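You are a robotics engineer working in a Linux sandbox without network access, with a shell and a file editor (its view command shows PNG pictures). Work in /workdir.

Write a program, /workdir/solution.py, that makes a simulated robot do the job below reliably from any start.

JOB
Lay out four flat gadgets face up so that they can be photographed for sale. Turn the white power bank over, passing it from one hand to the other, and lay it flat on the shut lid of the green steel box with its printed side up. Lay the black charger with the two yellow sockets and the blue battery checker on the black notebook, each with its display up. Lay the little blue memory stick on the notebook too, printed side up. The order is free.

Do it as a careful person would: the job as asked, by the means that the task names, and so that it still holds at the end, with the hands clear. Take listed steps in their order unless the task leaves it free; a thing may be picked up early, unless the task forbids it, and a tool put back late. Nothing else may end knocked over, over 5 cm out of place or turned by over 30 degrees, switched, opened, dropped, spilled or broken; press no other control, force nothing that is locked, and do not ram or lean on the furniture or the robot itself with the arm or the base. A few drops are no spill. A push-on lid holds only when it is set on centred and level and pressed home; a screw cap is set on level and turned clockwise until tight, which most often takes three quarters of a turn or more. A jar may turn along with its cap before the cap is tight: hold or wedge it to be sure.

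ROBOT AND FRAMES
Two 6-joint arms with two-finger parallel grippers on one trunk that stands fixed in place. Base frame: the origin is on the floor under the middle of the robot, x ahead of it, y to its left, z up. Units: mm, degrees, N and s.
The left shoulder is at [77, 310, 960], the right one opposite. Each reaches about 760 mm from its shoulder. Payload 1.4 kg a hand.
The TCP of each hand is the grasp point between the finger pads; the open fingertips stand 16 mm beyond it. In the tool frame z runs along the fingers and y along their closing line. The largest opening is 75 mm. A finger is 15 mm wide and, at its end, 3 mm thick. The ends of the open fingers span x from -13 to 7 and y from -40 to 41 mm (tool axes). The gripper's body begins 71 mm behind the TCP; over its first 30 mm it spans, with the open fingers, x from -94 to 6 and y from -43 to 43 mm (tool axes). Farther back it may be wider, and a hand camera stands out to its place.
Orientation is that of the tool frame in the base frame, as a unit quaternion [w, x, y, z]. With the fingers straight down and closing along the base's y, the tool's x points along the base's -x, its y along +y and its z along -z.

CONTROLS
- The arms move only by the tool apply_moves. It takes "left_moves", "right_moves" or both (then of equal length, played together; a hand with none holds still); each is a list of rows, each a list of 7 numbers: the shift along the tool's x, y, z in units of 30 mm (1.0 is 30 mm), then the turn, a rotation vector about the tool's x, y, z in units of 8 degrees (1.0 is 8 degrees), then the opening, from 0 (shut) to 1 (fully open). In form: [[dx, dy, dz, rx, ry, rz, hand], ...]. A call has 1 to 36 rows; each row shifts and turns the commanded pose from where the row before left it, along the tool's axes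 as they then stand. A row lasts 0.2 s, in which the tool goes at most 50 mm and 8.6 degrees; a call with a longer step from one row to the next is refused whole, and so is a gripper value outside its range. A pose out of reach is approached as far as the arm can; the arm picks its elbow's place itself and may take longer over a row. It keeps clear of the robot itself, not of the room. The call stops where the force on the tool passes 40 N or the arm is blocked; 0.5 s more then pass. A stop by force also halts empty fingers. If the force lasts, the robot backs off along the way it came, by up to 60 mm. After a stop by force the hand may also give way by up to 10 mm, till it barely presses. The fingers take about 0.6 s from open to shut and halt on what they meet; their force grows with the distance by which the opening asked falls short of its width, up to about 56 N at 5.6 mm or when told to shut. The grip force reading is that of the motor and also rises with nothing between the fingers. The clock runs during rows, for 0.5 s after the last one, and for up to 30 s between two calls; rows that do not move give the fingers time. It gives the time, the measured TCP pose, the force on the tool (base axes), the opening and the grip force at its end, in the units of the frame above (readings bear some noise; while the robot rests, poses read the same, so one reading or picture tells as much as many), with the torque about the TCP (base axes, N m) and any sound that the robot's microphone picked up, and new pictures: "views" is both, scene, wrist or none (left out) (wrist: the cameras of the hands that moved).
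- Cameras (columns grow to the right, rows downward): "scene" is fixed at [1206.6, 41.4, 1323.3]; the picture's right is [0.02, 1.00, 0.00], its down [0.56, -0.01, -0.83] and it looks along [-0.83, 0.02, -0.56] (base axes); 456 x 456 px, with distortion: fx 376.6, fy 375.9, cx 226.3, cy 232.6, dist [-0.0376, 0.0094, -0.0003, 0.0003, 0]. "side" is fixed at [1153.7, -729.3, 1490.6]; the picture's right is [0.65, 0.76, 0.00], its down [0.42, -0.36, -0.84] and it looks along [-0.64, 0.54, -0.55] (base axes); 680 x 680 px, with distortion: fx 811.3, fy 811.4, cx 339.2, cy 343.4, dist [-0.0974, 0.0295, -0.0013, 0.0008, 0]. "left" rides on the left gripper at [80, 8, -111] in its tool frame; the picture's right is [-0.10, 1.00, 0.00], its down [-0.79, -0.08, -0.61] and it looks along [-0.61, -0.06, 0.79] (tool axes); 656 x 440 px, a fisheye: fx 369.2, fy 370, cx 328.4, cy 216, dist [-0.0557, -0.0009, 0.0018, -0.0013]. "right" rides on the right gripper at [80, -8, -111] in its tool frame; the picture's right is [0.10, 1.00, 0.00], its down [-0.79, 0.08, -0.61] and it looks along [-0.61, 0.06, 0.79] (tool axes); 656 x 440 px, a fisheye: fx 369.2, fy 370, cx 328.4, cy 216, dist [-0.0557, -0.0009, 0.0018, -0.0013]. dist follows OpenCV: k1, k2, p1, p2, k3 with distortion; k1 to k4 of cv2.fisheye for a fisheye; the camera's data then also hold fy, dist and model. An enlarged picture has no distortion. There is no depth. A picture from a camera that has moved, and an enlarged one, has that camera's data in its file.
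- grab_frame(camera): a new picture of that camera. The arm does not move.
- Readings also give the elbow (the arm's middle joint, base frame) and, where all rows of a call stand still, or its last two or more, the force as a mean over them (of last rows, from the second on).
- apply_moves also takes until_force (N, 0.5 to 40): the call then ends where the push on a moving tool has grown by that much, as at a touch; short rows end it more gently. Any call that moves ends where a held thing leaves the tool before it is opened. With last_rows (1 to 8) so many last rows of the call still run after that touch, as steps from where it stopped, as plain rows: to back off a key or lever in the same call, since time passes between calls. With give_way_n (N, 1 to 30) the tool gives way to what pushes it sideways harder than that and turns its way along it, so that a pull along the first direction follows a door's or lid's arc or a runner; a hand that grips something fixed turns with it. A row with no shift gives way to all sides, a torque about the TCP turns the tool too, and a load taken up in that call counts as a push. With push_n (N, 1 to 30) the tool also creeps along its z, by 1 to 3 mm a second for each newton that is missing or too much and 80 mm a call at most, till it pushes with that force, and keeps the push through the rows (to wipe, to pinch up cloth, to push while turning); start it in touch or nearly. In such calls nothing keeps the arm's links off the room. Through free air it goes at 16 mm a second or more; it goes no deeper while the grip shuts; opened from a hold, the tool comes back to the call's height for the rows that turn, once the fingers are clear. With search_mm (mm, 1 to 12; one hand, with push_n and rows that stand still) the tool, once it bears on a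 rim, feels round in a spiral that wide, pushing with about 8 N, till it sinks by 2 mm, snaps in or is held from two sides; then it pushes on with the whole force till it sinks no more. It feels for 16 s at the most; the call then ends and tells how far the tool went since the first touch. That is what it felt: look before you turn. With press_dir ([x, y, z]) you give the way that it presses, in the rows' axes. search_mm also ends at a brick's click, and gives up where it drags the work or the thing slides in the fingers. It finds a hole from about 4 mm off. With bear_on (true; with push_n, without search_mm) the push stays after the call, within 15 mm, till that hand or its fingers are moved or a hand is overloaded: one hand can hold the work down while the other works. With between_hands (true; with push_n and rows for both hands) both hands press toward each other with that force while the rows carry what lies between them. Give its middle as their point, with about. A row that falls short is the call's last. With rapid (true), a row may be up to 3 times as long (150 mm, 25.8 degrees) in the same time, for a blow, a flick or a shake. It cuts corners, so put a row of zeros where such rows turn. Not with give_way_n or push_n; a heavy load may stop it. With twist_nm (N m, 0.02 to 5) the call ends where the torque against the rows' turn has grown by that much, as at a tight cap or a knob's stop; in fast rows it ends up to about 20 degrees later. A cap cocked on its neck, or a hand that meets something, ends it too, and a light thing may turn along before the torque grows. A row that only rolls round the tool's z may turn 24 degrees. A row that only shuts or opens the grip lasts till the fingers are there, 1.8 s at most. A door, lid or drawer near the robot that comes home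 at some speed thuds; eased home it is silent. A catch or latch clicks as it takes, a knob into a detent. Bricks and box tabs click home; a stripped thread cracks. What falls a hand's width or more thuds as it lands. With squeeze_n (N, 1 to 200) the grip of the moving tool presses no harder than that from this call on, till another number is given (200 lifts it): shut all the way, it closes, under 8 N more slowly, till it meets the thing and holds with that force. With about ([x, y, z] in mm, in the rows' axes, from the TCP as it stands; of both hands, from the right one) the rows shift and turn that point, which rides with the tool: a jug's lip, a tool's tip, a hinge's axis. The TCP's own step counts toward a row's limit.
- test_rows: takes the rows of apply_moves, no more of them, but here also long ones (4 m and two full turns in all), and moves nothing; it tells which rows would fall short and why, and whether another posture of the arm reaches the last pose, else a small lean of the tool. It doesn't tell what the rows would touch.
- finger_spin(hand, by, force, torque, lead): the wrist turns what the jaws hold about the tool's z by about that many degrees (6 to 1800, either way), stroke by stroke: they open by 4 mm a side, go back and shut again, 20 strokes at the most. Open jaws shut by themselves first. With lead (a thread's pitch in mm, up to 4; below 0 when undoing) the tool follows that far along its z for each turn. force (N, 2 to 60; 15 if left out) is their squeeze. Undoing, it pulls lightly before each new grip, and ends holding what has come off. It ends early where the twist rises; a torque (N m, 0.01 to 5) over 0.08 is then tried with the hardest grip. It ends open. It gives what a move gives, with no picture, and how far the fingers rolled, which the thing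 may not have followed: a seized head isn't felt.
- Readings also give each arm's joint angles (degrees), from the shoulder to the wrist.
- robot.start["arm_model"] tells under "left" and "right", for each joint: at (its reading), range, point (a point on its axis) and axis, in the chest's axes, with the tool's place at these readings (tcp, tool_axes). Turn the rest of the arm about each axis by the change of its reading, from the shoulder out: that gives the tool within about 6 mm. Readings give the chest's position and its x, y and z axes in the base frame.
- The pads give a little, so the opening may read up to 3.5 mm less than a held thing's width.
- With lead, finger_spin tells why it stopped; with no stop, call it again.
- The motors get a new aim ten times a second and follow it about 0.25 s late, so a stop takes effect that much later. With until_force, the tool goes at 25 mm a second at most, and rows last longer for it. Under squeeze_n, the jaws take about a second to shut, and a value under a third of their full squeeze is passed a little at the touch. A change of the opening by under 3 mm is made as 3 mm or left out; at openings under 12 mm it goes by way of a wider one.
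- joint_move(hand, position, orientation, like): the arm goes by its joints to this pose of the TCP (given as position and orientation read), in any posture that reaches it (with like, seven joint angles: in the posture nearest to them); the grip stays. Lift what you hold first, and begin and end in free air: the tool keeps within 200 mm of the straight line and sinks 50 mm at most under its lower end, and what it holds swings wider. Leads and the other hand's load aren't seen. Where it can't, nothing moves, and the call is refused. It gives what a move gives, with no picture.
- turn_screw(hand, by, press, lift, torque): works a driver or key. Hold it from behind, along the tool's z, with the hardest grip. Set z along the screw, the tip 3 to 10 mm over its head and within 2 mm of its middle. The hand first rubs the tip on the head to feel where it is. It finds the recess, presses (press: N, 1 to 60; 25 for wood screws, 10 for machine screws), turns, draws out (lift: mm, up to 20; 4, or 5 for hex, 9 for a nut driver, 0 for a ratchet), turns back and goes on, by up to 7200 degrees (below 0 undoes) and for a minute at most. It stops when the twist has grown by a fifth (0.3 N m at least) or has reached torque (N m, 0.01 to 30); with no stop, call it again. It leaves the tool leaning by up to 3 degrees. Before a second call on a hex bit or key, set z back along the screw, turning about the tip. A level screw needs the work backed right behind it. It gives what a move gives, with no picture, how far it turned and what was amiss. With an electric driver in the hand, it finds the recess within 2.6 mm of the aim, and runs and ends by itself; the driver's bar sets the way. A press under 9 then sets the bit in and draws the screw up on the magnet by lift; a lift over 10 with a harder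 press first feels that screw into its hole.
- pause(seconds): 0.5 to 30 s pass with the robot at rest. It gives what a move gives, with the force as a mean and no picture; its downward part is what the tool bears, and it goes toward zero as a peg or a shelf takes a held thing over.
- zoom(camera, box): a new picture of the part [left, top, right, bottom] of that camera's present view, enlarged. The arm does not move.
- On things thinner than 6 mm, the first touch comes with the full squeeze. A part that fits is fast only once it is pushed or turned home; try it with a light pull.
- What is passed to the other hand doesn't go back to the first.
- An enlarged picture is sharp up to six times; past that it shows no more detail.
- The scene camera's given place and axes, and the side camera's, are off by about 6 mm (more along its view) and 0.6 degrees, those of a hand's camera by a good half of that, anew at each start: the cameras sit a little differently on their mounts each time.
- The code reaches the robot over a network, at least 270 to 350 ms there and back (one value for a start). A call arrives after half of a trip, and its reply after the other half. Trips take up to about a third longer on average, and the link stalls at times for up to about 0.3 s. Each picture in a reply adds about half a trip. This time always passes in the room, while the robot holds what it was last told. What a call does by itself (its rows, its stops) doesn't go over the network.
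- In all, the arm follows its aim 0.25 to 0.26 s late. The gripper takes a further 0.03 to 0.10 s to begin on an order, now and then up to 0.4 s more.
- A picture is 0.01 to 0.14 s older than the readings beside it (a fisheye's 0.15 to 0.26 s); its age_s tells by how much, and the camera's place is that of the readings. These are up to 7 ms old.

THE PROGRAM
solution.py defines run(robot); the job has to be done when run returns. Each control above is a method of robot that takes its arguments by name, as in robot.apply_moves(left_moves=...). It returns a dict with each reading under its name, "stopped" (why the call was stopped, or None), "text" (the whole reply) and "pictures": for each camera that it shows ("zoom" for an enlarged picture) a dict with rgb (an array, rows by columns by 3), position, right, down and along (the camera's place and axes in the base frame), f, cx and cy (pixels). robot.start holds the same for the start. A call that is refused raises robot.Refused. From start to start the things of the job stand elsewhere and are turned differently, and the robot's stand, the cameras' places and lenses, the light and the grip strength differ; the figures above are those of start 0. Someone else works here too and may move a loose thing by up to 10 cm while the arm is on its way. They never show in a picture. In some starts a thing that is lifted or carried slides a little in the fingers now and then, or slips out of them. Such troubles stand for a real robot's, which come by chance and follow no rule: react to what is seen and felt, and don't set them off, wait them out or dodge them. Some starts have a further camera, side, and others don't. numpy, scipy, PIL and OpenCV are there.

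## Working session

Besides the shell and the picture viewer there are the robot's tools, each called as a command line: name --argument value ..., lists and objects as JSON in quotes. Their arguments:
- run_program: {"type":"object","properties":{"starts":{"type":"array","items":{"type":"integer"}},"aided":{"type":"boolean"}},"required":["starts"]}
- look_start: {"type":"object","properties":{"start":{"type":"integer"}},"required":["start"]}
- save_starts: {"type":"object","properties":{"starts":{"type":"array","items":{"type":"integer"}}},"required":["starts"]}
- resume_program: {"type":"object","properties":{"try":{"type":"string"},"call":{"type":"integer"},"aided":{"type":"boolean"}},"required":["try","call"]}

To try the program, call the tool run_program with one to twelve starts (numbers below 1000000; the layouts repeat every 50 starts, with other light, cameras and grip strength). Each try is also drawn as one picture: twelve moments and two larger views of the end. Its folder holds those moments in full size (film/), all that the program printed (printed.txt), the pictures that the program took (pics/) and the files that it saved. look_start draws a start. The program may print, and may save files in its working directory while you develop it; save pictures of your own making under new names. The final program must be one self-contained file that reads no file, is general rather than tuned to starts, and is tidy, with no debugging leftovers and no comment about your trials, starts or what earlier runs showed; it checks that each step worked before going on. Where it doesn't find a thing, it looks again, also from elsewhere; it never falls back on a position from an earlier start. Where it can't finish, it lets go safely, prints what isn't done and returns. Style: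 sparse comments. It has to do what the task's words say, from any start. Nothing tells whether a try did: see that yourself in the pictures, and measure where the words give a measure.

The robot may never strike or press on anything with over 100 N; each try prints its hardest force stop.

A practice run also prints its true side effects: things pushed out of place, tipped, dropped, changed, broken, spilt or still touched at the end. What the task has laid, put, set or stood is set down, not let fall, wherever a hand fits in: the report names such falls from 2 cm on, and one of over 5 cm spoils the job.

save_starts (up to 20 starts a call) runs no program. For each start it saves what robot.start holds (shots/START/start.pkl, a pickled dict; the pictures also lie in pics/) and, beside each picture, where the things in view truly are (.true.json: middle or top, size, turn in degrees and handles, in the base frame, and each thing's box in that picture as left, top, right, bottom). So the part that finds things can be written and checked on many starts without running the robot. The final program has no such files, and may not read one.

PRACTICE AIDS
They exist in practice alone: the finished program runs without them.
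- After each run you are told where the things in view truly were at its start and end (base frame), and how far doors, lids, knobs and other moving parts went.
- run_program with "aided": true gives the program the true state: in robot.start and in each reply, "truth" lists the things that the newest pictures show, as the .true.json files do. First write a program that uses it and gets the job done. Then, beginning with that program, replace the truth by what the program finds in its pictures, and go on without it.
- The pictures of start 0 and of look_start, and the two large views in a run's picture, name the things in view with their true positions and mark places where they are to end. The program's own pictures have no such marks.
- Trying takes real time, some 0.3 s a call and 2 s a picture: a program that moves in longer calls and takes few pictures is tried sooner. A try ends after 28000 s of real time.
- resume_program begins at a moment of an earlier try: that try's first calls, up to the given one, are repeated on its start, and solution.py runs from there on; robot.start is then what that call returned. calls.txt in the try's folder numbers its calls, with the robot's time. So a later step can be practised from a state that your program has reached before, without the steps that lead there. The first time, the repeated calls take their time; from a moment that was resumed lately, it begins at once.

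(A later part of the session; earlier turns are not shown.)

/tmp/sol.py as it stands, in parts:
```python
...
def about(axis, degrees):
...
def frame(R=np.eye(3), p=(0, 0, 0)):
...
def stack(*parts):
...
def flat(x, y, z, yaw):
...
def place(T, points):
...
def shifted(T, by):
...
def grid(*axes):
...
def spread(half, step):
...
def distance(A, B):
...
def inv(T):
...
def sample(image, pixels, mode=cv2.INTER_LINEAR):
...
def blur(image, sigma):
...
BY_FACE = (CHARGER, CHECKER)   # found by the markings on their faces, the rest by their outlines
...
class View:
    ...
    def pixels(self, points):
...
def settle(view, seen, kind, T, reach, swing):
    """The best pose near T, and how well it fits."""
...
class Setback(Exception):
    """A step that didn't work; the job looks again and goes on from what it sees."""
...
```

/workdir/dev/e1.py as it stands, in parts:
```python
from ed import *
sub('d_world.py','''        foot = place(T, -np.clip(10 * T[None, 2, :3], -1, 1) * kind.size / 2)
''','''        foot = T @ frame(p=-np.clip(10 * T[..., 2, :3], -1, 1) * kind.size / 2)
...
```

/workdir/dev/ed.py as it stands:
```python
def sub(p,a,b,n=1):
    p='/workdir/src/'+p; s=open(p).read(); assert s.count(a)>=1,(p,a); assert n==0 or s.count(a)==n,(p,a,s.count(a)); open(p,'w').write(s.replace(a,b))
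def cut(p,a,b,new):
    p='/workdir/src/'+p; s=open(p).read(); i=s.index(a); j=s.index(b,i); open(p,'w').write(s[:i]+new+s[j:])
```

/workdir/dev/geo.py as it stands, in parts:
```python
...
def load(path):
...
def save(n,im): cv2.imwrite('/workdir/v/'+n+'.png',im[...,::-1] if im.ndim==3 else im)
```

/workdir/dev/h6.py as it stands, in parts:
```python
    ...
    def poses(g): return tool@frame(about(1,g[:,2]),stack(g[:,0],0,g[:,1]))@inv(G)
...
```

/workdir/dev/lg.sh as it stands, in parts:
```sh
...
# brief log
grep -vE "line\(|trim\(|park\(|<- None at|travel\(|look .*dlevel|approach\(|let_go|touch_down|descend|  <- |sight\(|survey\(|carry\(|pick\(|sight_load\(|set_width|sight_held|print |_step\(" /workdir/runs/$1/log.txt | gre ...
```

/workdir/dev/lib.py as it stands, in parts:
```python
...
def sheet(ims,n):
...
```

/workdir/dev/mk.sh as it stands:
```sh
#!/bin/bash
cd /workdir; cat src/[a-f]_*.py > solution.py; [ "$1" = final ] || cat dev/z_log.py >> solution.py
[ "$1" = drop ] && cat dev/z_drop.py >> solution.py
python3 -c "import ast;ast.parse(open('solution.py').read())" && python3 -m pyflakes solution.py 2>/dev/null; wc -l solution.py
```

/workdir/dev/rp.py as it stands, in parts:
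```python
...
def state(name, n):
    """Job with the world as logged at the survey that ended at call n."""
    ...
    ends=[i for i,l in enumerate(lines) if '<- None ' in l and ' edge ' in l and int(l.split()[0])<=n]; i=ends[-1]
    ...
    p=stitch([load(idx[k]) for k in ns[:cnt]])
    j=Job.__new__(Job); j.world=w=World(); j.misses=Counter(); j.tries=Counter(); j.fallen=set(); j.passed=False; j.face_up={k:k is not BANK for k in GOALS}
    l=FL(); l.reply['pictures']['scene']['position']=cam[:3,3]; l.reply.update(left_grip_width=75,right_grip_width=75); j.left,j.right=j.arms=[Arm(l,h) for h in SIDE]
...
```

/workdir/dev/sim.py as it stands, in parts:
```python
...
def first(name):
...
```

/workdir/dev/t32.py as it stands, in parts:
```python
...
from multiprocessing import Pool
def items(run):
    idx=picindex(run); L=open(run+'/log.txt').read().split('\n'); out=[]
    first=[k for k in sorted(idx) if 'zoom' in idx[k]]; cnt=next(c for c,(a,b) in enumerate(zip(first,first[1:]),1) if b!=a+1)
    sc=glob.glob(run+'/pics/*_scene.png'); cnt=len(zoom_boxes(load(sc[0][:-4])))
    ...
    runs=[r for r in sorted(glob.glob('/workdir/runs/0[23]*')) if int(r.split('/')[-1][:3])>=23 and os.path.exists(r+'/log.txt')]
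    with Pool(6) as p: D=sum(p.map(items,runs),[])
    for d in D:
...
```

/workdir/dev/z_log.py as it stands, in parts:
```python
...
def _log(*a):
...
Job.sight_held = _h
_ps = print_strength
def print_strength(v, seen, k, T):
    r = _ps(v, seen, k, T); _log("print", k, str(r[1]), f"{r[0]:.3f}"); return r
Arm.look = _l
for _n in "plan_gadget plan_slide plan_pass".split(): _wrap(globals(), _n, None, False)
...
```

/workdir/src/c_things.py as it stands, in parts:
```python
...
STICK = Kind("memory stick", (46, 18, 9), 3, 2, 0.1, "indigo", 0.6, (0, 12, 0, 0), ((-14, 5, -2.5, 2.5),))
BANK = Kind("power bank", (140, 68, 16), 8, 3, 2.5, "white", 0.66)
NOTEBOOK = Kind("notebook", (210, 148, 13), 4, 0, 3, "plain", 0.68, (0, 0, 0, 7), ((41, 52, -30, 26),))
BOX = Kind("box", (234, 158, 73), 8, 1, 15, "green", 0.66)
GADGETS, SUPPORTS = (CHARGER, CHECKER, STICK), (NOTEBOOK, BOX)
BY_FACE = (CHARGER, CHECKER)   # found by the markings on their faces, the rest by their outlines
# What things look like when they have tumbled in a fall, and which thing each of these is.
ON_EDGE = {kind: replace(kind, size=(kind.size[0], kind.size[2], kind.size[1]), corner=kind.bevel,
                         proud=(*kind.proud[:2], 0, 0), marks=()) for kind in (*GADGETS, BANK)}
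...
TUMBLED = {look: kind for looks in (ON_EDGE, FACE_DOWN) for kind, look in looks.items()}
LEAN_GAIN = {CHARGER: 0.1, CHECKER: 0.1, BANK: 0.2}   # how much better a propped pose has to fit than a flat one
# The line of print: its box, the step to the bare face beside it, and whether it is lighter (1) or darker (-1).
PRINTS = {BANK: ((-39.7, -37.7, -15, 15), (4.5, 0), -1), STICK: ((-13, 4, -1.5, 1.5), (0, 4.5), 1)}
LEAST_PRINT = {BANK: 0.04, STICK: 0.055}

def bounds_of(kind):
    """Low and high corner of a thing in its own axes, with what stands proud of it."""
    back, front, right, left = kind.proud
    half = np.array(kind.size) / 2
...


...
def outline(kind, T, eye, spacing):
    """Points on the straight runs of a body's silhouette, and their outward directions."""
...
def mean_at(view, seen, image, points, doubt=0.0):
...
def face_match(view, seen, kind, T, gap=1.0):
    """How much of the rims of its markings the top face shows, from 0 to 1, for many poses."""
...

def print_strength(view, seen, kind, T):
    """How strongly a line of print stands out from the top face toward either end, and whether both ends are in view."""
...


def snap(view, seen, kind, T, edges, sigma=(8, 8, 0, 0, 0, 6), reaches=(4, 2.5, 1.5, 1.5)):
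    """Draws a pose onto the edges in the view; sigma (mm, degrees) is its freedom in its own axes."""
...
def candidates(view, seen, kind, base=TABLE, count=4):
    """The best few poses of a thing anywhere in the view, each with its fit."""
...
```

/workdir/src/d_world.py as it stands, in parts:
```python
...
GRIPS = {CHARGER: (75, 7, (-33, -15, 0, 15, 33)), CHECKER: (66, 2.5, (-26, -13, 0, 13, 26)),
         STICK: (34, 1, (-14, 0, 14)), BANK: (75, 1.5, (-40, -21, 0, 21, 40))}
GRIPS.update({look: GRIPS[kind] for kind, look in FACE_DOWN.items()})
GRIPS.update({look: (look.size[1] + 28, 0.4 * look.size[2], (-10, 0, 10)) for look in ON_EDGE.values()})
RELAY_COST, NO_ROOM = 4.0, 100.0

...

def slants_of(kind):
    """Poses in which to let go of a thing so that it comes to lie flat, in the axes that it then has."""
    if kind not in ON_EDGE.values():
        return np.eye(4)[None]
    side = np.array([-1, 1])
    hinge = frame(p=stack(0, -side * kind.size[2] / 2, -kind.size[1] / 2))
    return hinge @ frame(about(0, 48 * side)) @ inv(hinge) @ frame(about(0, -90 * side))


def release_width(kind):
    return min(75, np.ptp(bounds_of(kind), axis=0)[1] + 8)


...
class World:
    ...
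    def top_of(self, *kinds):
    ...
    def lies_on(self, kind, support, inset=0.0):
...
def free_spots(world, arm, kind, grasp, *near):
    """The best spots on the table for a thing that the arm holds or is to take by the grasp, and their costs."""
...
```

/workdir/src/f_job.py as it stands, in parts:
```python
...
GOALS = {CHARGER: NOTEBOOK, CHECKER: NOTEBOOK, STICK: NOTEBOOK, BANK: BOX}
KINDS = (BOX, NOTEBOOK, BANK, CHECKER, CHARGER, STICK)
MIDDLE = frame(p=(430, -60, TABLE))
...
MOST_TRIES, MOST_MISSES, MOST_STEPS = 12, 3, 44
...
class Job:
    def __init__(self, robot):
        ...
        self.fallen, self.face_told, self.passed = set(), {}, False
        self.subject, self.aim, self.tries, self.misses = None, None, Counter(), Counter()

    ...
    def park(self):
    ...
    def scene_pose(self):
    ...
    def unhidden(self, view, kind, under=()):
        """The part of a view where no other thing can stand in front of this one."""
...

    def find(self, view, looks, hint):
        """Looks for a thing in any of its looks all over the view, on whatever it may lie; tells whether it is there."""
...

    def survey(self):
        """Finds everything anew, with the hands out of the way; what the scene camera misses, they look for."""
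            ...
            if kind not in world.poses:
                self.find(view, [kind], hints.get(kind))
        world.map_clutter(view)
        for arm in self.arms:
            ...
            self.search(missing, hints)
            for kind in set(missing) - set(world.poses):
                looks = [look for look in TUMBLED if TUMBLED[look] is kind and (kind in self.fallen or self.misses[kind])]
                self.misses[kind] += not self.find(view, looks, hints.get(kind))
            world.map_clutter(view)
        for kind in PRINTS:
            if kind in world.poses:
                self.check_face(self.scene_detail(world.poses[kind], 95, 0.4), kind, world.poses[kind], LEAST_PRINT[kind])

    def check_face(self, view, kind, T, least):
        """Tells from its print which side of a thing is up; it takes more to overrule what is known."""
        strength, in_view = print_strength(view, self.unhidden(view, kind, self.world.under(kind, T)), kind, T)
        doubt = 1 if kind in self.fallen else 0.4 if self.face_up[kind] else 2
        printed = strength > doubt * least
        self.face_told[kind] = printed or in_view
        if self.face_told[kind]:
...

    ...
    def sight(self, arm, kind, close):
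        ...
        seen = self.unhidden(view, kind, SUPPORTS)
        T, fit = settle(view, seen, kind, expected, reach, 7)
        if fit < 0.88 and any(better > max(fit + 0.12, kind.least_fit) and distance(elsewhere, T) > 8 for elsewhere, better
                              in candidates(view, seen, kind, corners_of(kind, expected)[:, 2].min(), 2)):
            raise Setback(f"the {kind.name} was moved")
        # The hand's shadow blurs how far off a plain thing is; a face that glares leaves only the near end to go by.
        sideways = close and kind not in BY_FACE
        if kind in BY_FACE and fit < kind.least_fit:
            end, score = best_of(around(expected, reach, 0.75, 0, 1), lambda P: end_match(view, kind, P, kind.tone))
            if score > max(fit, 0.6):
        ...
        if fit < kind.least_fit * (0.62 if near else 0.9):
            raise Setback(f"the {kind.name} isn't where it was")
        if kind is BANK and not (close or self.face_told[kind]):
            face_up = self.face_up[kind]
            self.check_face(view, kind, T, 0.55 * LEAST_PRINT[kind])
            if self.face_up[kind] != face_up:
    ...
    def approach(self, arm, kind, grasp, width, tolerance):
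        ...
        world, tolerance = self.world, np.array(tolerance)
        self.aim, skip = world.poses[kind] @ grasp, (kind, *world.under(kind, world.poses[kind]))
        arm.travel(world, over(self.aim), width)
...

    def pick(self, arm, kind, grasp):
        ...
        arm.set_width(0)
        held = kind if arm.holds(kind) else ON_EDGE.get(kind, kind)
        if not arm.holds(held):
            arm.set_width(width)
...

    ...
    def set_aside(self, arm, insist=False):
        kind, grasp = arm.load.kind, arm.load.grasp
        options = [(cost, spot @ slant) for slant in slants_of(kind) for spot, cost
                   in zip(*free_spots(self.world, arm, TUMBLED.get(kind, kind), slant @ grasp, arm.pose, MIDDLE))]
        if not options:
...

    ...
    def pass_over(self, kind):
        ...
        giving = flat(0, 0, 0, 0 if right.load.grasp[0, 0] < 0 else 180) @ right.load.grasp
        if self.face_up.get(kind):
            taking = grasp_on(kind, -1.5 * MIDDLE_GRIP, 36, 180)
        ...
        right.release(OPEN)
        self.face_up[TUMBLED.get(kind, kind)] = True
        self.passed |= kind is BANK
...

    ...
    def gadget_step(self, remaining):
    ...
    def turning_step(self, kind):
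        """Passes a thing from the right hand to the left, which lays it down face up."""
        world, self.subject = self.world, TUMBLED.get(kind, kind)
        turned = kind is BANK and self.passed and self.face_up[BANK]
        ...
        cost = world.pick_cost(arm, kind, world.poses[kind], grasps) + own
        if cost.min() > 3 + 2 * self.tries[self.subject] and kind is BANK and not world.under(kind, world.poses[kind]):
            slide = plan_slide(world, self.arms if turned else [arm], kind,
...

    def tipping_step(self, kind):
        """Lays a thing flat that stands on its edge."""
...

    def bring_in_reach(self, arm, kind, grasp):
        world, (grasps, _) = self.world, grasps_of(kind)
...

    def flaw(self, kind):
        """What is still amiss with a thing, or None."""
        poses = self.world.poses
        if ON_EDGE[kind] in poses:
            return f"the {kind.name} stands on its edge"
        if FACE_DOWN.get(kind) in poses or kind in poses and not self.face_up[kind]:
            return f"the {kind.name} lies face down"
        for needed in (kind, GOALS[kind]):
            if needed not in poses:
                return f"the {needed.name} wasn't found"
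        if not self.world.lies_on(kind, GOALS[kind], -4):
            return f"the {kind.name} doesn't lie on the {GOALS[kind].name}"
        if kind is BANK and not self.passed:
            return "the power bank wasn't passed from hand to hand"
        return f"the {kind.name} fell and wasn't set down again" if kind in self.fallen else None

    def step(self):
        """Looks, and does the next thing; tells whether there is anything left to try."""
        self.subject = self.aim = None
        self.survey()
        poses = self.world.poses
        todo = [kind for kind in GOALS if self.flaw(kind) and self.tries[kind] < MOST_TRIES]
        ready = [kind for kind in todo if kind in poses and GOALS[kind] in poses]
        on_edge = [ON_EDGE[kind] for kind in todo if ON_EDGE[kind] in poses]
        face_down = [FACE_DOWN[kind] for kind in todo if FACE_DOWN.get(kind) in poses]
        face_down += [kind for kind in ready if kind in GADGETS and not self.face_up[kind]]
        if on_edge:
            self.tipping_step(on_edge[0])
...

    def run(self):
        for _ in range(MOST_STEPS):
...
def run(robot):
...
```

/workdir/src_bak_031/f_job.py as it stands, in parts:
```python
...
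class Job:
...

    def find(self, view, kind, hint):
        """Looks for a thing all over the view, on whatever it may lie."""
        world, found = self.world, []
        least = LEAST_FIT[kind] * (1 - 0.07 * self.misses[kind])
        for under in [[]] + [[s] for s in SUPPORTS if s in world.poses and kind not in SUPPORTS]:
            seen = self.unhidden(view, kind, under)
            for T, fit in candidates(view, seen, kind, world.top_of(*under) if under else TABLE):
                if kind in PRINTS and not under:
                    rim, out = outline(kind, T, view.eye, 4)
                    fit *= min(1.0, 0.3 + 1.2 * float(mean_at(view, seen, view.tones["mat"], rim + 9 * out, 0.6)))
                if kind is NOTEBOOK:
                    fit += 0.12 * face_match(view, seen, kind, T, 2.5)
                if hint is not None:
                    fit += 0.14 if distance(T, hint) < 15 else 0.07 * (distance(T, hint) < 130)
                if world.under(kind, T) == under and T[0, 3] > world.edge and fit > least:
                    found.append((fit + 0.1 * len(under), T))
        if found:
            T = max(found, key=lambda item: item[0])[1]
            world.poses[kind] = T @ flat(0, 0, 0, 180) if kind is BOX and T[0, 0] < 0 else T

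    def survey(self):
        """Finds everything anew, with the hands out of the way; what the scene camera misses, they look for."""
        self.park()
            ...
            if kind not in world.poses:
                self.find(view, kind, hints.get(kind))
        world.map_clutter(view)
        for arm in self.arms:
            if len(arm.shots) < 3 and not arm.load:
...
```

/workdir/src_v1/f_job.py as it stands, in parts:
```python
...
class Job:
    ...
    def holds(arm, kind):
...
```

View /workdir/v/a.png

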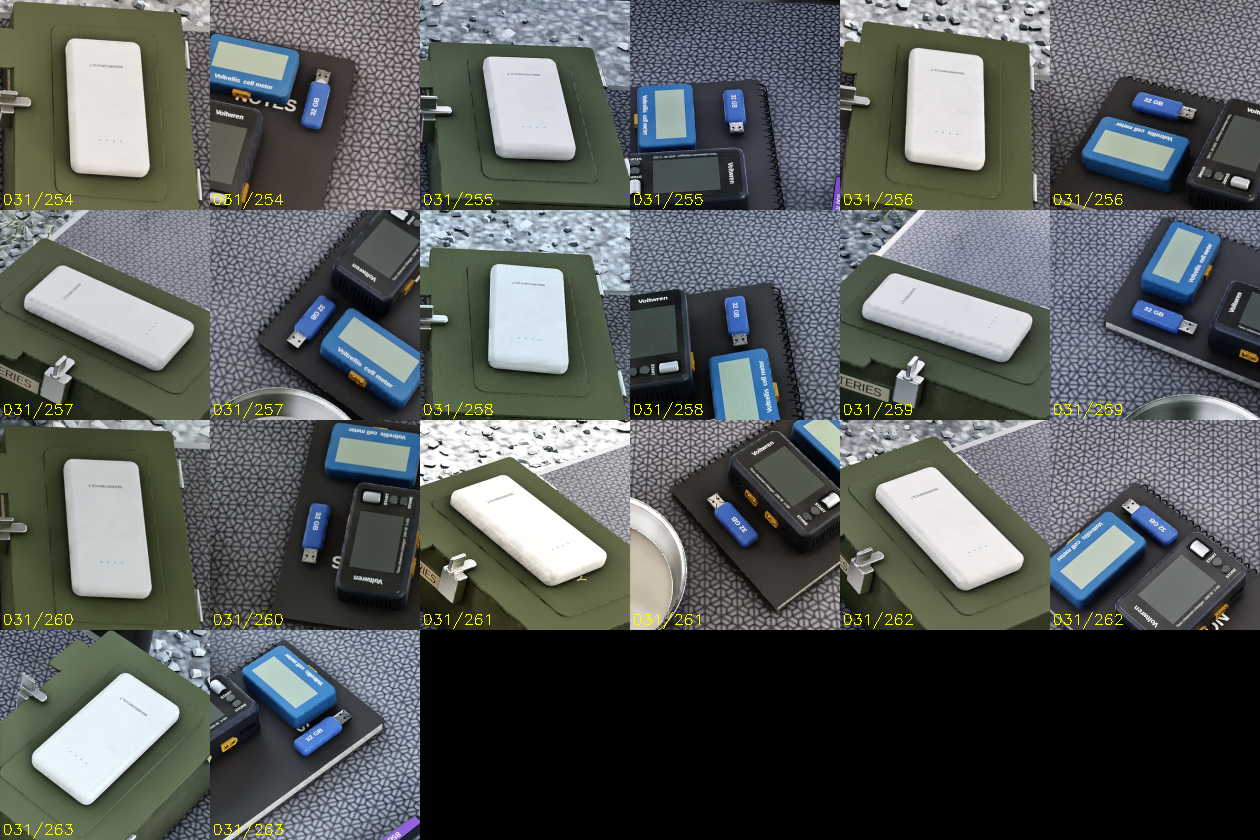

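```bash
cd /workdir/dev && python3 - <<'E'
from ed import *
cut('c_things.py','# What things look like when','LEAN_GAIN =','STICK_ON_EDGE = replace(STICK, size=(46, 9, 18), corner=2, marks=())\n')
cut('d_world.py','GRIPS.update({look: GRIPS','RELAY_COST, NO','GRIPS[STICK_ON_EDGE] = GRIPS[STICK]\n')
cut('d_world.py','def slants_of','def release_width','''def slants_of(kind):
    """Poses in which to let go of a thing, in its upright axes: on its edge it has to lean so far that it sinks flat."""
    if kind is not STICK_ON_EDGE:
        return np.eye(4)[None]
    side = np.array([-1, 1])
    hinge = frame(p=stack(0, side * kind.size[1] / 2, -kind.size[2] / 2))
    return hinge @ frame(about(0, -42 * side)) @ inv(hinge)


''')
sub('f_job.py','''            for kind in set(missing) - set(world.poses):
                looks = [look for look in TUMBLED if TUMBLED[look] is kind and (kind in self.fallen or self.misses[kind])]
                self.misses[kind] += not self.find(view, looks, hints.get(kind))
''','')
sub('f_job.py','''                        self.find(view, [kind], hints.get(kind))
        self.park()''','''                        self.find(view, kind, hints.get(kind))
        self.park()
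        self.misses.update(kind for kind in missing if kind not in world.poses)''')
sub('f_job.py','self.find(view, [kind], hints','self.find(view, kind, hints')
cut('f_job.py','    def find(self','    def survey','''    def find(self, view, kind, hint):
        """Looks for a thing all over the view, on whatever it may lie."""
        world, found = self.world, []
        least = kind.least_fit * (1 - 0.07 * self.misses[kind])
        for under in [[]] + [[s] for s in SUPPORTS if s in world.poses and kind not in SUPPORTS]:
            seen = self.unhidden(view, kind, under)
            for T, fit in candidates(view, seen, kind, world.top_of(*under)):
                if kind in PRINTS and not under:
                    rim, out = outline(kind, T, view.eye, 4)
                    fit *= min(1.0, 0.3 + 1.2 * float(mean_at(view, seen, view.tones["mat"], rim + 9 * out, 0.6)))
                if kind is NOTEBOOK:
                    fit += 0.12 * face_match(view, seen, kind, T, 2.5)
                if hint is not None:
                    fit += 0.14 if distance(T, hint) < 15 else 0.07 * (distance(T, hint) < 130)
                fit -= 0.08 * sum(distance(T, decoy) < 15 for decoy in self.decoys[kind])
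                if world.under(kind, T) == under and T[0, 3] > world.edge and fit > least:
                    found.append((fit + 0.1 * len(under), T))
        if found:
            T = max(found, key=lambda item: item[0])[1]
            world.poses[kind] = T @ flat(0, 0, 0, 180) if kind is BOX and T[0, 0] < 0 else T

''')
sub('f_job.py','''        self.subject, self.aim, self.tries''','''        self.decoys = {kind: [] for kind in KINDS}   # where a close look didn't bear a find out
        self.subject, self.aim, self.tries''')
sub('f_job.py','''            raise Setback(f"the {kind.name} isn't where it was")''','''            self.decoys[kind].append(expected)
            raise Setback(f"the {kind.name} isn't where it was")''')
sub('f_job.py','''        held = kind if arm.holds(kind) else ON_EDGE.get(kind, kind)
''','''        held = STICK_ON_EDGE if kind is STICK and arm.holds(STICK_ON_EDGE) else kind
''')
sub('f_job.py','''for slant in slants_of(kind) for spot, cost
                   in zip(*free_spots(self.world, arm, TUMBLED.get(kind, kind), slant @ grasp, arm.pose, MIDDLE))]''','''for slant in slants_of(kind)
                   for spot, cost in zip(*free_spots(self.world, arm, kind, slant @ grasp, arm.pose, MIDDLE))]''')
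sub('f_job.py','self.face_up.get(kind)','self.face_up[kind]',0)
sub('f_job.py','self.face_up[TUMBLED.get(kind, kind)] = True','self.face_up[kind] = True')
sub('f_job.py','world, self.subject = self.world, TUMBLED.get(kind, kind)','world, self.subject = self.world, kind')
sub('f_job.py','self.tries[self.subject] and kind is BANK and not','self.tries[kind] and not')
cut('f_job.py','    def tipping_step','    def bring_in_reach','')
cut('f_job.py','    def flaw','    def run(self)','''    def flaw(self, kind):
        """What is still amiss with a thing, or None."""
        for needed in (kind, GOALS[kind]):
            if needed not in self.world.poses:
                return f"the {needed.name} wasn't found"
        if not self.face_up[kind]:
            return f"the {kind.name} lies face down"
        if not self.world.lies_on(kind, GOALS[kind], -4):
            return f"the {kind.name} doesn't lie on the {GOALS[kind].name}"
        if kind is BANK and not self.passed:
            return "the power bank wasn't passed from hand to hand"
        return f"the {kind.name} fell and wasn't set down again" if kind in self.fallen else None

    def step(self):
        """Looks, and does the next thing; tells whether there is anything left to try."""
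        self.subject = self.aim = None
        self.survey()
        todo = [kind for kind in GOALS if self.flaw(kind) and self.tries[kind] < MOST_TRIES]
        ready = [kind for kind in todo if kind in self.world.poses and GOALS[kind] in self.world.poses]
        gadgets = [kind for kind in ready if kind in GADGETS and self.face_up[kind]]
        if gadgets:
            self.gadget_step(gadgets)
        elif ready:
            self.turning_step(ready[0])
        return bool(ready) or any(max(self.misses[kind], self.misses[GOALS[kind]]) < MOST_MISSES for kind in todo)

''')
E
./mk.sh; sed -i 's/^def items(run)/def sticks(run)/; s/p.map(items,runs)/map(sticks,runs)/' t32.py; sed -i "s/j.fallen=set();/j.fallen=set(); j.decoys={k:[] for k in KINDS}; j.face_told={};/" rp.py; OMP_NUM_THREADS=1 python3 t32.py 2>&1 | tail -3
```

```text
1974 solution.py
111
```

```bash
cd /workdir/dev && python3 - <<'E'
from ed import *
sub('f_job.py','''        gadgets = [kind for kind in ready if kind in GADGETS and self.face_up[kind]]
        if gadgets:
            self.gadget_step(gadgets)
        elif ready:
            self.turning_step(ready[0])
''','''        if STICK in ready and not self.face_up[STICK]:
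            self.turning_step(STICK)
        elif any(kind in GADGETS for kind in ready):
            self.gadget_step([kind for kind in ready if kind in GADGETS])
        elif ready:
            self.turning_step(BANK)
''')
E
./mk.sh
```

```text
1975 solution.py
```

View /workdir/v/a.png

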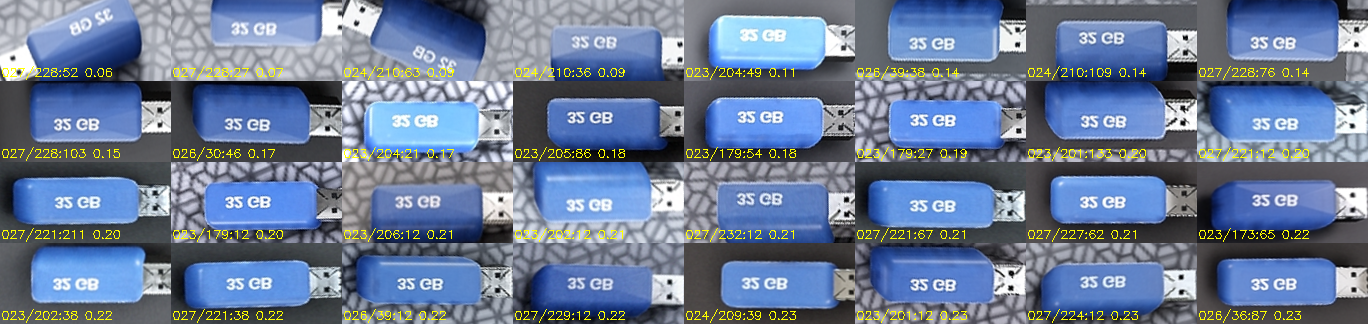

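```bash
cd /workdir/dev && python3 - <<'E'
import pickle,sys
sys.path.insert(0,'.')
from lib import *
D=pickle.load(open('/tmp/stick.pkl','rb')); from collections import Counter
print(Counter(d['name'][:3] for d in D))
E
ls -d ../runs/03[0-5]* | wc -l; grep -A1 -m1 "print memory stick" ../runs/030_start237/log.txt | cut -c1-120; grep -n "runs=" t32.py
```

```text
Counter({'027': 31, '024': 29, '023': 26, '026': 21, '025': 4})
26
  12    4.7     print memory stick True 0.290
  12    4.7     <- None box[418.8 194.2 756.5 y-0.3] notebook[630.6 -130.6 726.5 y29.0] bank[428.9 35.7 728.0 y-2.8] che
17:    runs=[r for r in sorted(glob.glob('/workdir/runs/0[23]*')) if int(r.split('/')[-1][:3])>=23 and os.path.exists(r+'/log.txt')]
```

```bash
cd /workdir/dev && python3 - <<'E'
s=open('t32.py').read()
s=s.replace("; cnt=next(c for c,(a,b) in enumerate(zip(first,first[1:]),1) if b!=a+1)","; \n    if len(first)<10 or not any(' edge ' in l for l in L): return []").replace("D=sum(map(sticks,runs),[])","D=sum(p.map(sticks,runs),[])")
open('t32.py','w').write(s)
E
OMP_NUM_THREADS=1 python3 t32.py 2>&1 | tail -3
cat > t33.py <<'E'
from lib import *
D=pickle.load(open('/tmp/stick.pkl','rb'))
def measure(view,T):
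    x,y=np.meshgrid(spread(20,0.5),spread(11,0.5))
    g=sample(blur(view.gray,0.35/view.cell),view.pixels(place(T,stack(x,y,4.5).reshape(-1,3))).reshape(x.shape+(2,)))
    s=g-cv2.morphologyEx(g,cv2.MORPH_OPEN,np.ones((1,9),np.uint8))
    b=cv2.blur(s,(33,7))[:,16:-16]
    return float((b[9:-9]-np.maximum(b[:-18],b[18:])).max())
for d in D: d['new']=measure(d['view'],d['T'])
D.sort(key=lambda d:d['new']); ims=[]
for d in D[:32]:
    im=d['im'].copy(); cv2.putText(im,f"{d['name'][1:]} {d['old']:.2f} {d['new']:.3f}",(1,76),0,0.4,(255,255,0),1); ims.append(im)
save('a',sheet(ims,8)); print(np.percentile([d['new'] for d in D],[20,50,90]))
E
python3 t33.py
```

```text
196
[0.11 0.15 0.2 ]
```

View /workdir/v/a.png

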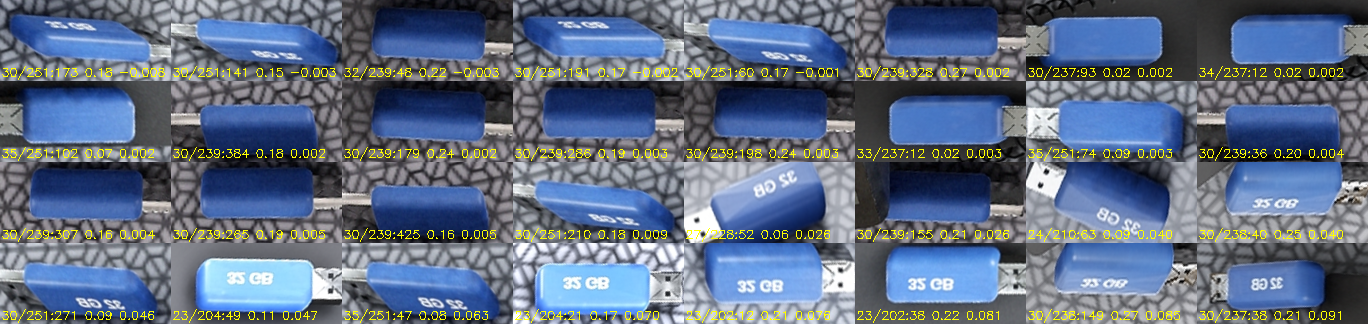

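```bash
cd /workdir/dev && python3 - <<'E'
from ed import *
cut('c_things.py','# The line of print: its box','\n\ndef bounds_of','')
cut('c_things.py','def print_strength','def snap','''def bank_print(view, seen, T):
    """How strongly a dark line of print stands out toward either end of the top face, and whether both are in view."""
    x, y = grid(np.linspace(-39.7, -37.7, 13), np.linspace(-15, 15, 13)).T
    poses = T @ flat(0, 0, 0, np.array([0, 180]))[:, None] @ flat(spread(7, 0.5), 0, BANK.size[2] / 2, 0)
    strips = np.array([view.pixels(place(poses, stack(x + aside, y, 0))) for aside in (0, -4.5, 4.5)])
    shown = sample(seen, strips).min(0)
    line, *flanks = (sample(view.gray, strips) * shown).sum(-1) / np.maximum(shown.sum(-1), 0.4 * len(x))
    return float((np.minimum(*flanks) - line).max()), bool(shown.mean((1, 2)).min() > 0.6)


def stick_print(view, seen, T):
    """How strongly light strokes stand out along the middle of the top face, and whether that is in view."""
    pixels = view.pixels(place(T, stack(*np.meshgrid(spread(20, 0.5), spread(11, 0.5)), STICK.size[2] / 2)))
    face, shown = sample(blur(view.gray, 0.35 / view.cell), pixels), sample(seen, pixels)
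    strokes = cv2.blur(shown * cv2.morphologyEx(face, cv2.MORPH_TOPHAT, np.ones((1, 9), np.uint8)), (33, 7))[:, 16:-16]
    return float((strokes[9:-9] - np.maximum(strokes[:-18], strokes[18:])).max()), bool(shown[16:-16].mean() > 0.8)


PRINTS = {BANK: (bank_print, 0.04), STICK: (stick_print, 0.018)}   # how print is measured, and from where it counts


''')
cut('f_job.py','    def check_face','        self.face_told[kind] = printed','''    def check_face(self, view, kind, T, clarity=1.0):
        """Tells from its print which side of a thing is up; it takes more to overrule what is known."""
        measure, least = PRINTS[kind]
        strength, in_view = measure(view, self.unhidden(view, kind, self.world.under(kind, T)), T)
        doubt = 1 if kind in self.fallen else 0.4 if self.face_up[kind] else 2
        printed = strength > clarity * doubt * least
''')
sub('f_job.py','kind, world.poses[kind], LEAST_PRINT[kind])','kind, world.poses[kind])')
sub('f_job.py','0.55 * LEAST_PRINT[kind])','0.55)')
s=open('z_log.py').read()
a=s.index('_ps = print_strength'); b=s.index('Arm.look = _l')
s=s[:a]+'''def _pr(k, f):
    def g(v, seen, T):
        r = f(v, seen, T); _log("print", k, str(r[1]), f"{r[0]:.3f}"); return r
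    return g
for _k, (_f, _m) in list(PRINTS.items()): PRINTS[_k] = (_pr(_k, _f), _m)
'''+s[b:]
open('z_log.py','w').write(s)
E
./mk.sh; python3 - <<'E'
import sys; sys.path.insert(0,'/workdir/dev')
from lib import *
D=pickle.load(open('/tmp/stick.pkl','rb'))
v=sorted((round(stick_print(d['view'],d['view'].seen,d['T'])[0],3),d['name']) for d in D); print([x[0] for x in v[:30]])
print(bank_print(D[0]['view'],D[0]['view'].seen,D[0]['T']))
E
grep -E "DROP after|  survey\(\)" ../runs/030_start251/log.txt | awk '{printf "%s ", $1}' | cut -c1-60
```

```text
1985 solution.py
[-0.008, -0.003, -0.003, -0.002, -0.001, 0.002, 0.002, 0.002, 0.002, 0.002, 0.002, 0.003, 0.003, 0.003, 0.003, 0.004, 0.004, 0.005, 0.005, 0.009, 0.026, 0.026, 0.04, 0.04, 0.046, 0.047, 0.063, 0.07, 0.076, 0.081]
(0.24924898147583008, True)
0 21 26 45 50 74 87 114 133 146 165 183 202 227 245 263 276 
```

resume_program --try "030_start251" --call 114

```text
start 251: the program ran to its end; ended at 584 s after 210 calls; force stops 0; side effects: none; picture: runs/036_start251/film.png
truly, at the start (base frame, mm): power bank middle [429.0, 142.0, 728.0], turned 87.0 degrees; battery box lid middle [419.0, 298.0, 792.0], turned to -0.0 degrees (shut 0.0, open 105.0); black dual charger middle [366.0, -285.0, 736.0], turned 40.0 degrees; notebook middle [660.0, -8.0, 726.0], turned -105.0 degrees; blue battery checker middle [298.0, 55.0, 729.0], turned 121.0 degrees; usb stick middle [390.0, -96.0, 724.0], turned 104.0 degrees; battery box catch middle [420.0, 217.0, 799.0], turned to 0.0 degrees (shut 0.0, open 90.0); dual charger current roller middle [386.0, -250.0, 751.0], turned to -0.0 degrees (shut 0.0, open 360.0); dual charger power inlet middle [362.0, -250.0, 734.0], slid to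 -0.0 (shut 0.0, open 0.0); dual charger start key middle [398.0, -265.0, 753.0], slid to -0.0 (shut 0.0, open 2.0); battery checker socket middle [319.0, 67.0, 729.0], slid to -0.0 (shut 0.0, open 0.0); dual charger right socket middle [395.0, -299.0, 734.0], slid to -0.0 (shut 0.0, open 0.0); dual charger left socket middle [374.0, -317.0, 734.0], slid to -0.0 (shut 0.0, open 0.0); green steel battery box middle [420.0, 294.0, 757.0], turned 0.0 degrees; steel parts dish middle [605.0, -235.0, 741.0], turned -90.0 degrees; purple flight battery middle [601.0, 132.0, 733.0], turned -4.0 degrees
truly, at the end (base frame, mm): power bank middle [420.0, 304.0, 801.0], turned -90.0 degrees; battery box lid middle [419.0, 298.0, 792.0], turned to -0.0 degrees (shut 0.0, open 105.0); black dual charger middle [648.0, -47.0, 749.0], turned -16.0 degrees; notebook middle [660.0, -8.0, 726.0], turned -105.0 degrees; blue battery checker middle [641.0, 24.0, 742.0], turned 165.0 degrees; usb stick middle [572.0, -24.0, 737.0], turned 75.0 degrees; battery box catch middle [420.0, 217.0, 799.0], turned to 0.0 degrees (shut 0.0, open 90.0); green steel battery box middle [420.0, 294.0, 757.0], turned 0.0 degrees; kitchen scale middle [380.0, -500.0, 729.0], turned -90.0 degrees; kitchen scale tare button middle [294.0, -555.0, 739.0], slid to -0.0 (shut 0.0, open 2.0); green flight battery middle [601.0, 262.0, 733.0], turned -2.0 degrees; blue flight battery middle [601.0, 328.0, 733.0], turned 3.0 degrees; orange flight battery middle [601.0, 198.0, 733.0], turned 1.0 degrees; steel parts dish middle [605.0, -235.0, 741.0], turned -90.0 degrees
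truly, parts that move: battery box lid turns from 0 (shut) to 105 (open) degrees: -0 at the start, -0 to -0 on the way, -0 at the end; battery box catch turns from 0 (shut) to 90 (open) degrees: 0 at the start, 0 to 0 on the way, 0 at the end; dual charger current roller turns from 0 (shut) to 360 (open) degrees: -0 at the start, -0 to -0 on the way, -0 at the end; dual charger power inlet slides from 0 (shut) to 0 (open) mm: -0 at the start, -0 to -0 on the way, -0 at the end; dual charger start key slides from 0 (shut) to 2 (open) mm: -0 at the start, -0 to -0 on the way, -0 at the end; battery checker socket slides from 0 (shut) to 0 (open) mm: -0 at the start, -0 to 0.3 on the way, -0 at the end; dual charger right socket slides from 0 (shut) to 0 (open) mm: -0 at the start, -0 to -0 on the way, -0 at the end; dual charger left socket slides from 0 (shut) to 0 (open) mm: -0 at the start, -0 to 0.3 on the way, -0 at the end
Setback: the memory stick stood on its edge
Setback: the left arm was stopped: stopped in row 10 (left hand): the held thing left the tool; the commanded pose is now the measured one
Setback: the right arm was stopped: stopped in row 12 (right hand): the held thing left the tool; the commanded pose is now the measured one
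Done: all four things lie in their places.
calls 210 t 579
```

```bash
cd /workdir && grep -E "print mem|STOPPED|!! (sight|pick)|turning_step\(|pass_over\(|lay\(|plan_gadget| pick\(" runs/036_start251/log.txt | sed -E 's/^ *([0-9]+) +[0-9.]+ +/\1 /' | cut -c1-110 | head -32
```

```text
12 print memory stick True 0.003
12 turning_step(memory stick)
12 pick(right, memory stick, <20.6 -0.0 13.2 az180.0 t-20.0 r0.0>)
19 !! pick: Setback the memory stick stood on its edge
19 lay(right, ([414.8 -80.  729.7] [-20.7 -48.5 126.4]), None, False)
39 print memory stick True 0.002
39 turning_step(memory stick)
39 pick(right, memory stick, <-20.6 0.0 13.2 az-0.0 t-20.0 r0.0>)
47 pass_over(memory stick)
63 lay(left, [435.0 -60.0 724.5 y-40.0], None, False)
64 STOPPED stopped in row 10 (left hand): the held thing left the tool; the commanded pose is now the measured
77 print memory stick True 0.111
77 plan_gadget((left, right), (charger, memory stick)) -> Carry(memory stick,right,cost 22.5,to [557.4 -20.9 7
77 pick(right, memory stick, <-9.2 0.0 12.6 az-0.0 t-34.0 r0.0>)
85 lay(right, [557.4 -20.9 737.5 y75.0], notebook)
102 print memory stick True 0.111
102 plan_gadget((left, right), (charger)) -> Carry(charger,right,cost 26.9,to [634.0 -41.5 749.5 y-15.0],grasp
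102 pick(right, charger, <-19.4 0.0 5.3 az-0.0 t-45.0 r0.0>)
110 lay(right, [634.0 -41.5 749.5 y-15.0], notebook)
111 STOPPED stopped in row 12 (right hand): the held thing left the tool; the commanded pose is now the measur
123 print memory stick True 0.106
123 plan_gadget((left, right), (charger)) -> Carry(charger,right,cost 30.8,to [638.3 -42.6 749.5 y-15.1],grasp
123 pick(right, charger, <-19.4 0.0 5.3 az-0.0 t-45.0 r0.0>)
131 lay(right, [638.3 -42.6 749.5 y-15.1], notebook)
148 print memory stick True 0.114
148 turning_step(power bank)
169 print memory stick True 0.107
169 turning_step(power bank)
169 pick(right, power bank, <-26.2 0.0 10.2 az-0.0 t-20.0 r0.0>)
177 pass_over(power bank)
194 lay(left, [409.8 316.4 802.0 y-0.0], box)
210 print memory stick True 0.101
```

```bash
cd /workdir/dev && python3 - <<'E'
from ed import *
sub('f_job.py','''        T, fit = settle(view, seen, kind, expected, reach, 7)
''','''        T, fit = settle(view, seen, kind, expected, reach, 7)
        if kind in BY_FACE and fit < kind.least_fit and not close:   # it may have fallen onto something
            ray = self.scene_pose()[:3, 3] - expected[:3, 3]
            for higher in shifted(expected, np.array([[9], [18], [27]]) * ray / ray[2]):
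                there, better = settle(view, view.seen, kind, higher, reach, 7)
                if better > max(fit, 0.9):
                    expected, T, fit = higher, there, better
''')
E
./mk.sh; grep -E "DROP after|  survey\(\)" ../runs/030_start233/log.txt | awk '{printf "%s ", $1}' | cut -c1-60
```

```text
1991 solution.py
0 21 26 45 74 94 99 122 140 145 196 245 294 307 320 333 346 
```

resume_program --try "030_start233" --call 145

```text
start 233: the program ran to its end; ended at 580 s after 173 calls; force stops 0; side effects: none; picture: runs/037_start233/film.png
truly, at the start (base frame, mm): power bank middle [429.0, 92.0, 728.0], turned 87.0 degrees; battery box lid middle [419.0, 248.0, 792.0], turned to -0.0 degrees (shut 0.0, open 105.0); black dual charger middle [387.0, -242.0, 736.0], turned 137.0 degrees; notebook middle [615.0, -119.0, 726.0], turned 91.0 degrees; blue battery checker middle [340.0, -45.0, 729.0], turned -135.0 degrees; usb stick middle [389.0, -346.0, 724.0], turned 33.0 degrees; dual charger current roller middle [350.0, -226.0, 751.0], turned to -0.0 degrees (shut 0.0, open 360.0); dual charger start key middle [363.0, -212.0, 753.0], slid to -0.0 (shut 0.0, open 2.0); dual charger power inlet middle [352.0, -250.0, 734.0], slid to -0.0 (shut 0.0, open 0.0); dual charger right socket middle [397.0, -211.0, 734.0], slid to -0.0 (shut 0.0, open 0.0); dual charger left socket middle [418.0, -230.0, 734.0], slid to -0.0 (shut 0.0, open 0.0); battery checker socket middle [323.0, -28.0, 729.0], slid to -0.0 (shut 0.0, open 0.0); green steel battery box middle [420.0, 244.0, 757.0], turned 0.0 degrees; steel parts dish middle [605.0, -285.0, 741.0], turned -90.0 degrees; battery box catch middle [420.0, 167.0, 799.0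], turned to 0.0 degrees (shut 0.0, open 90.0); kitchen scale middle [380.0, -550.0, 729.0], turned -90.0 degrees
truly, at the end (base frame, mm): power bank middle [437.0, 229.0, 801.0], turned -89.0 degrees; battery box lid middle [419.0, 248.0, 792.0], turned to -0.0 degrees (shut 0.0, open 105.0); black dual charger middle [647.0, -139.0, 749.0], turned 179.0 degrees; notebook middle [615.0, -119.0, 726.0], turned 91.0 degrees; blue battery checker middle [557.0, -137.0, 742.0], turned -89.0 degrees; usb stick middle [564.0, -72.0, 737.0], turned 1.0 degrees; battery box catch middle [420.0, 167.0, 799.0], turned to 0.0 degrees (shut 0.0, open 90.0); green steel battery box middle [420.0, 244.0, 757.0], turned 0.0 degrees; kitchen scale middle [380.0, -550.0, 729.0], turned -90.0 degrees; kitchen scale tare button middle [294.0, -605.0, 739.0], slid to -0.0 (shut 0.0, open 2.0); blue flight battery middle [601.0, 278.0, 733.0], turned 3.0 degrees; green flight battery middle [601.0, 212.0, 733.0], turned -2.0 degrees; battery checker socket middle [533.0, -137.0, 742.0], slid to -0.0 (shut 0.0, open 0.0); sponge middle [585.0, 400.0, 736.0]; orange flight battery middle [601.0, 148.0, 733.0], turned 1.0 degrees; mug middle [585.0, 510.0, 767.0], turned 30.0 degrees
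truly, parts that move: battery box lid turns from 0 (shut) to 105 (open) degrees: -0 at the start, -0 to -0 on the way, -0 at the end; dual charger current roller turns from 0 (shut) to 360 (open) degrees: -0 at the start, -0 to -0 on the way, -0 at the end; dual charger start key slides from 0 (shut) to 2 (open) mm: -0 at the start, -0 to -0 on the way, -0 at the end; dual charger power inlet slides from 0 (shut) to 0 (open) mm: -0 at the start, -0 to -0 on the way, -0 at the end; dual charger right socket slides from 0 (shut) to 0 (open) mm: -0 at the start, -0 to 0.3 on the way, -0 at the end; dual charger left socket slides from 0 (shut) to 0 (open) mm: -0 at the start, -0 to 0.3 on the way, -0 at the end; battery checker socket slides from 0 (shut) to 0 (open) mm: -0 at the start, -0 to 0.3 on the way, -0 at the end; battery box catch turns from 0 (shut) to 90 (open) degrees: 0 at the start, 0 to 0 on the way, 0 at the end
Setback: the charger doesn't come down flat
Done: all four things lie in their places.
calls 173 t 572
```

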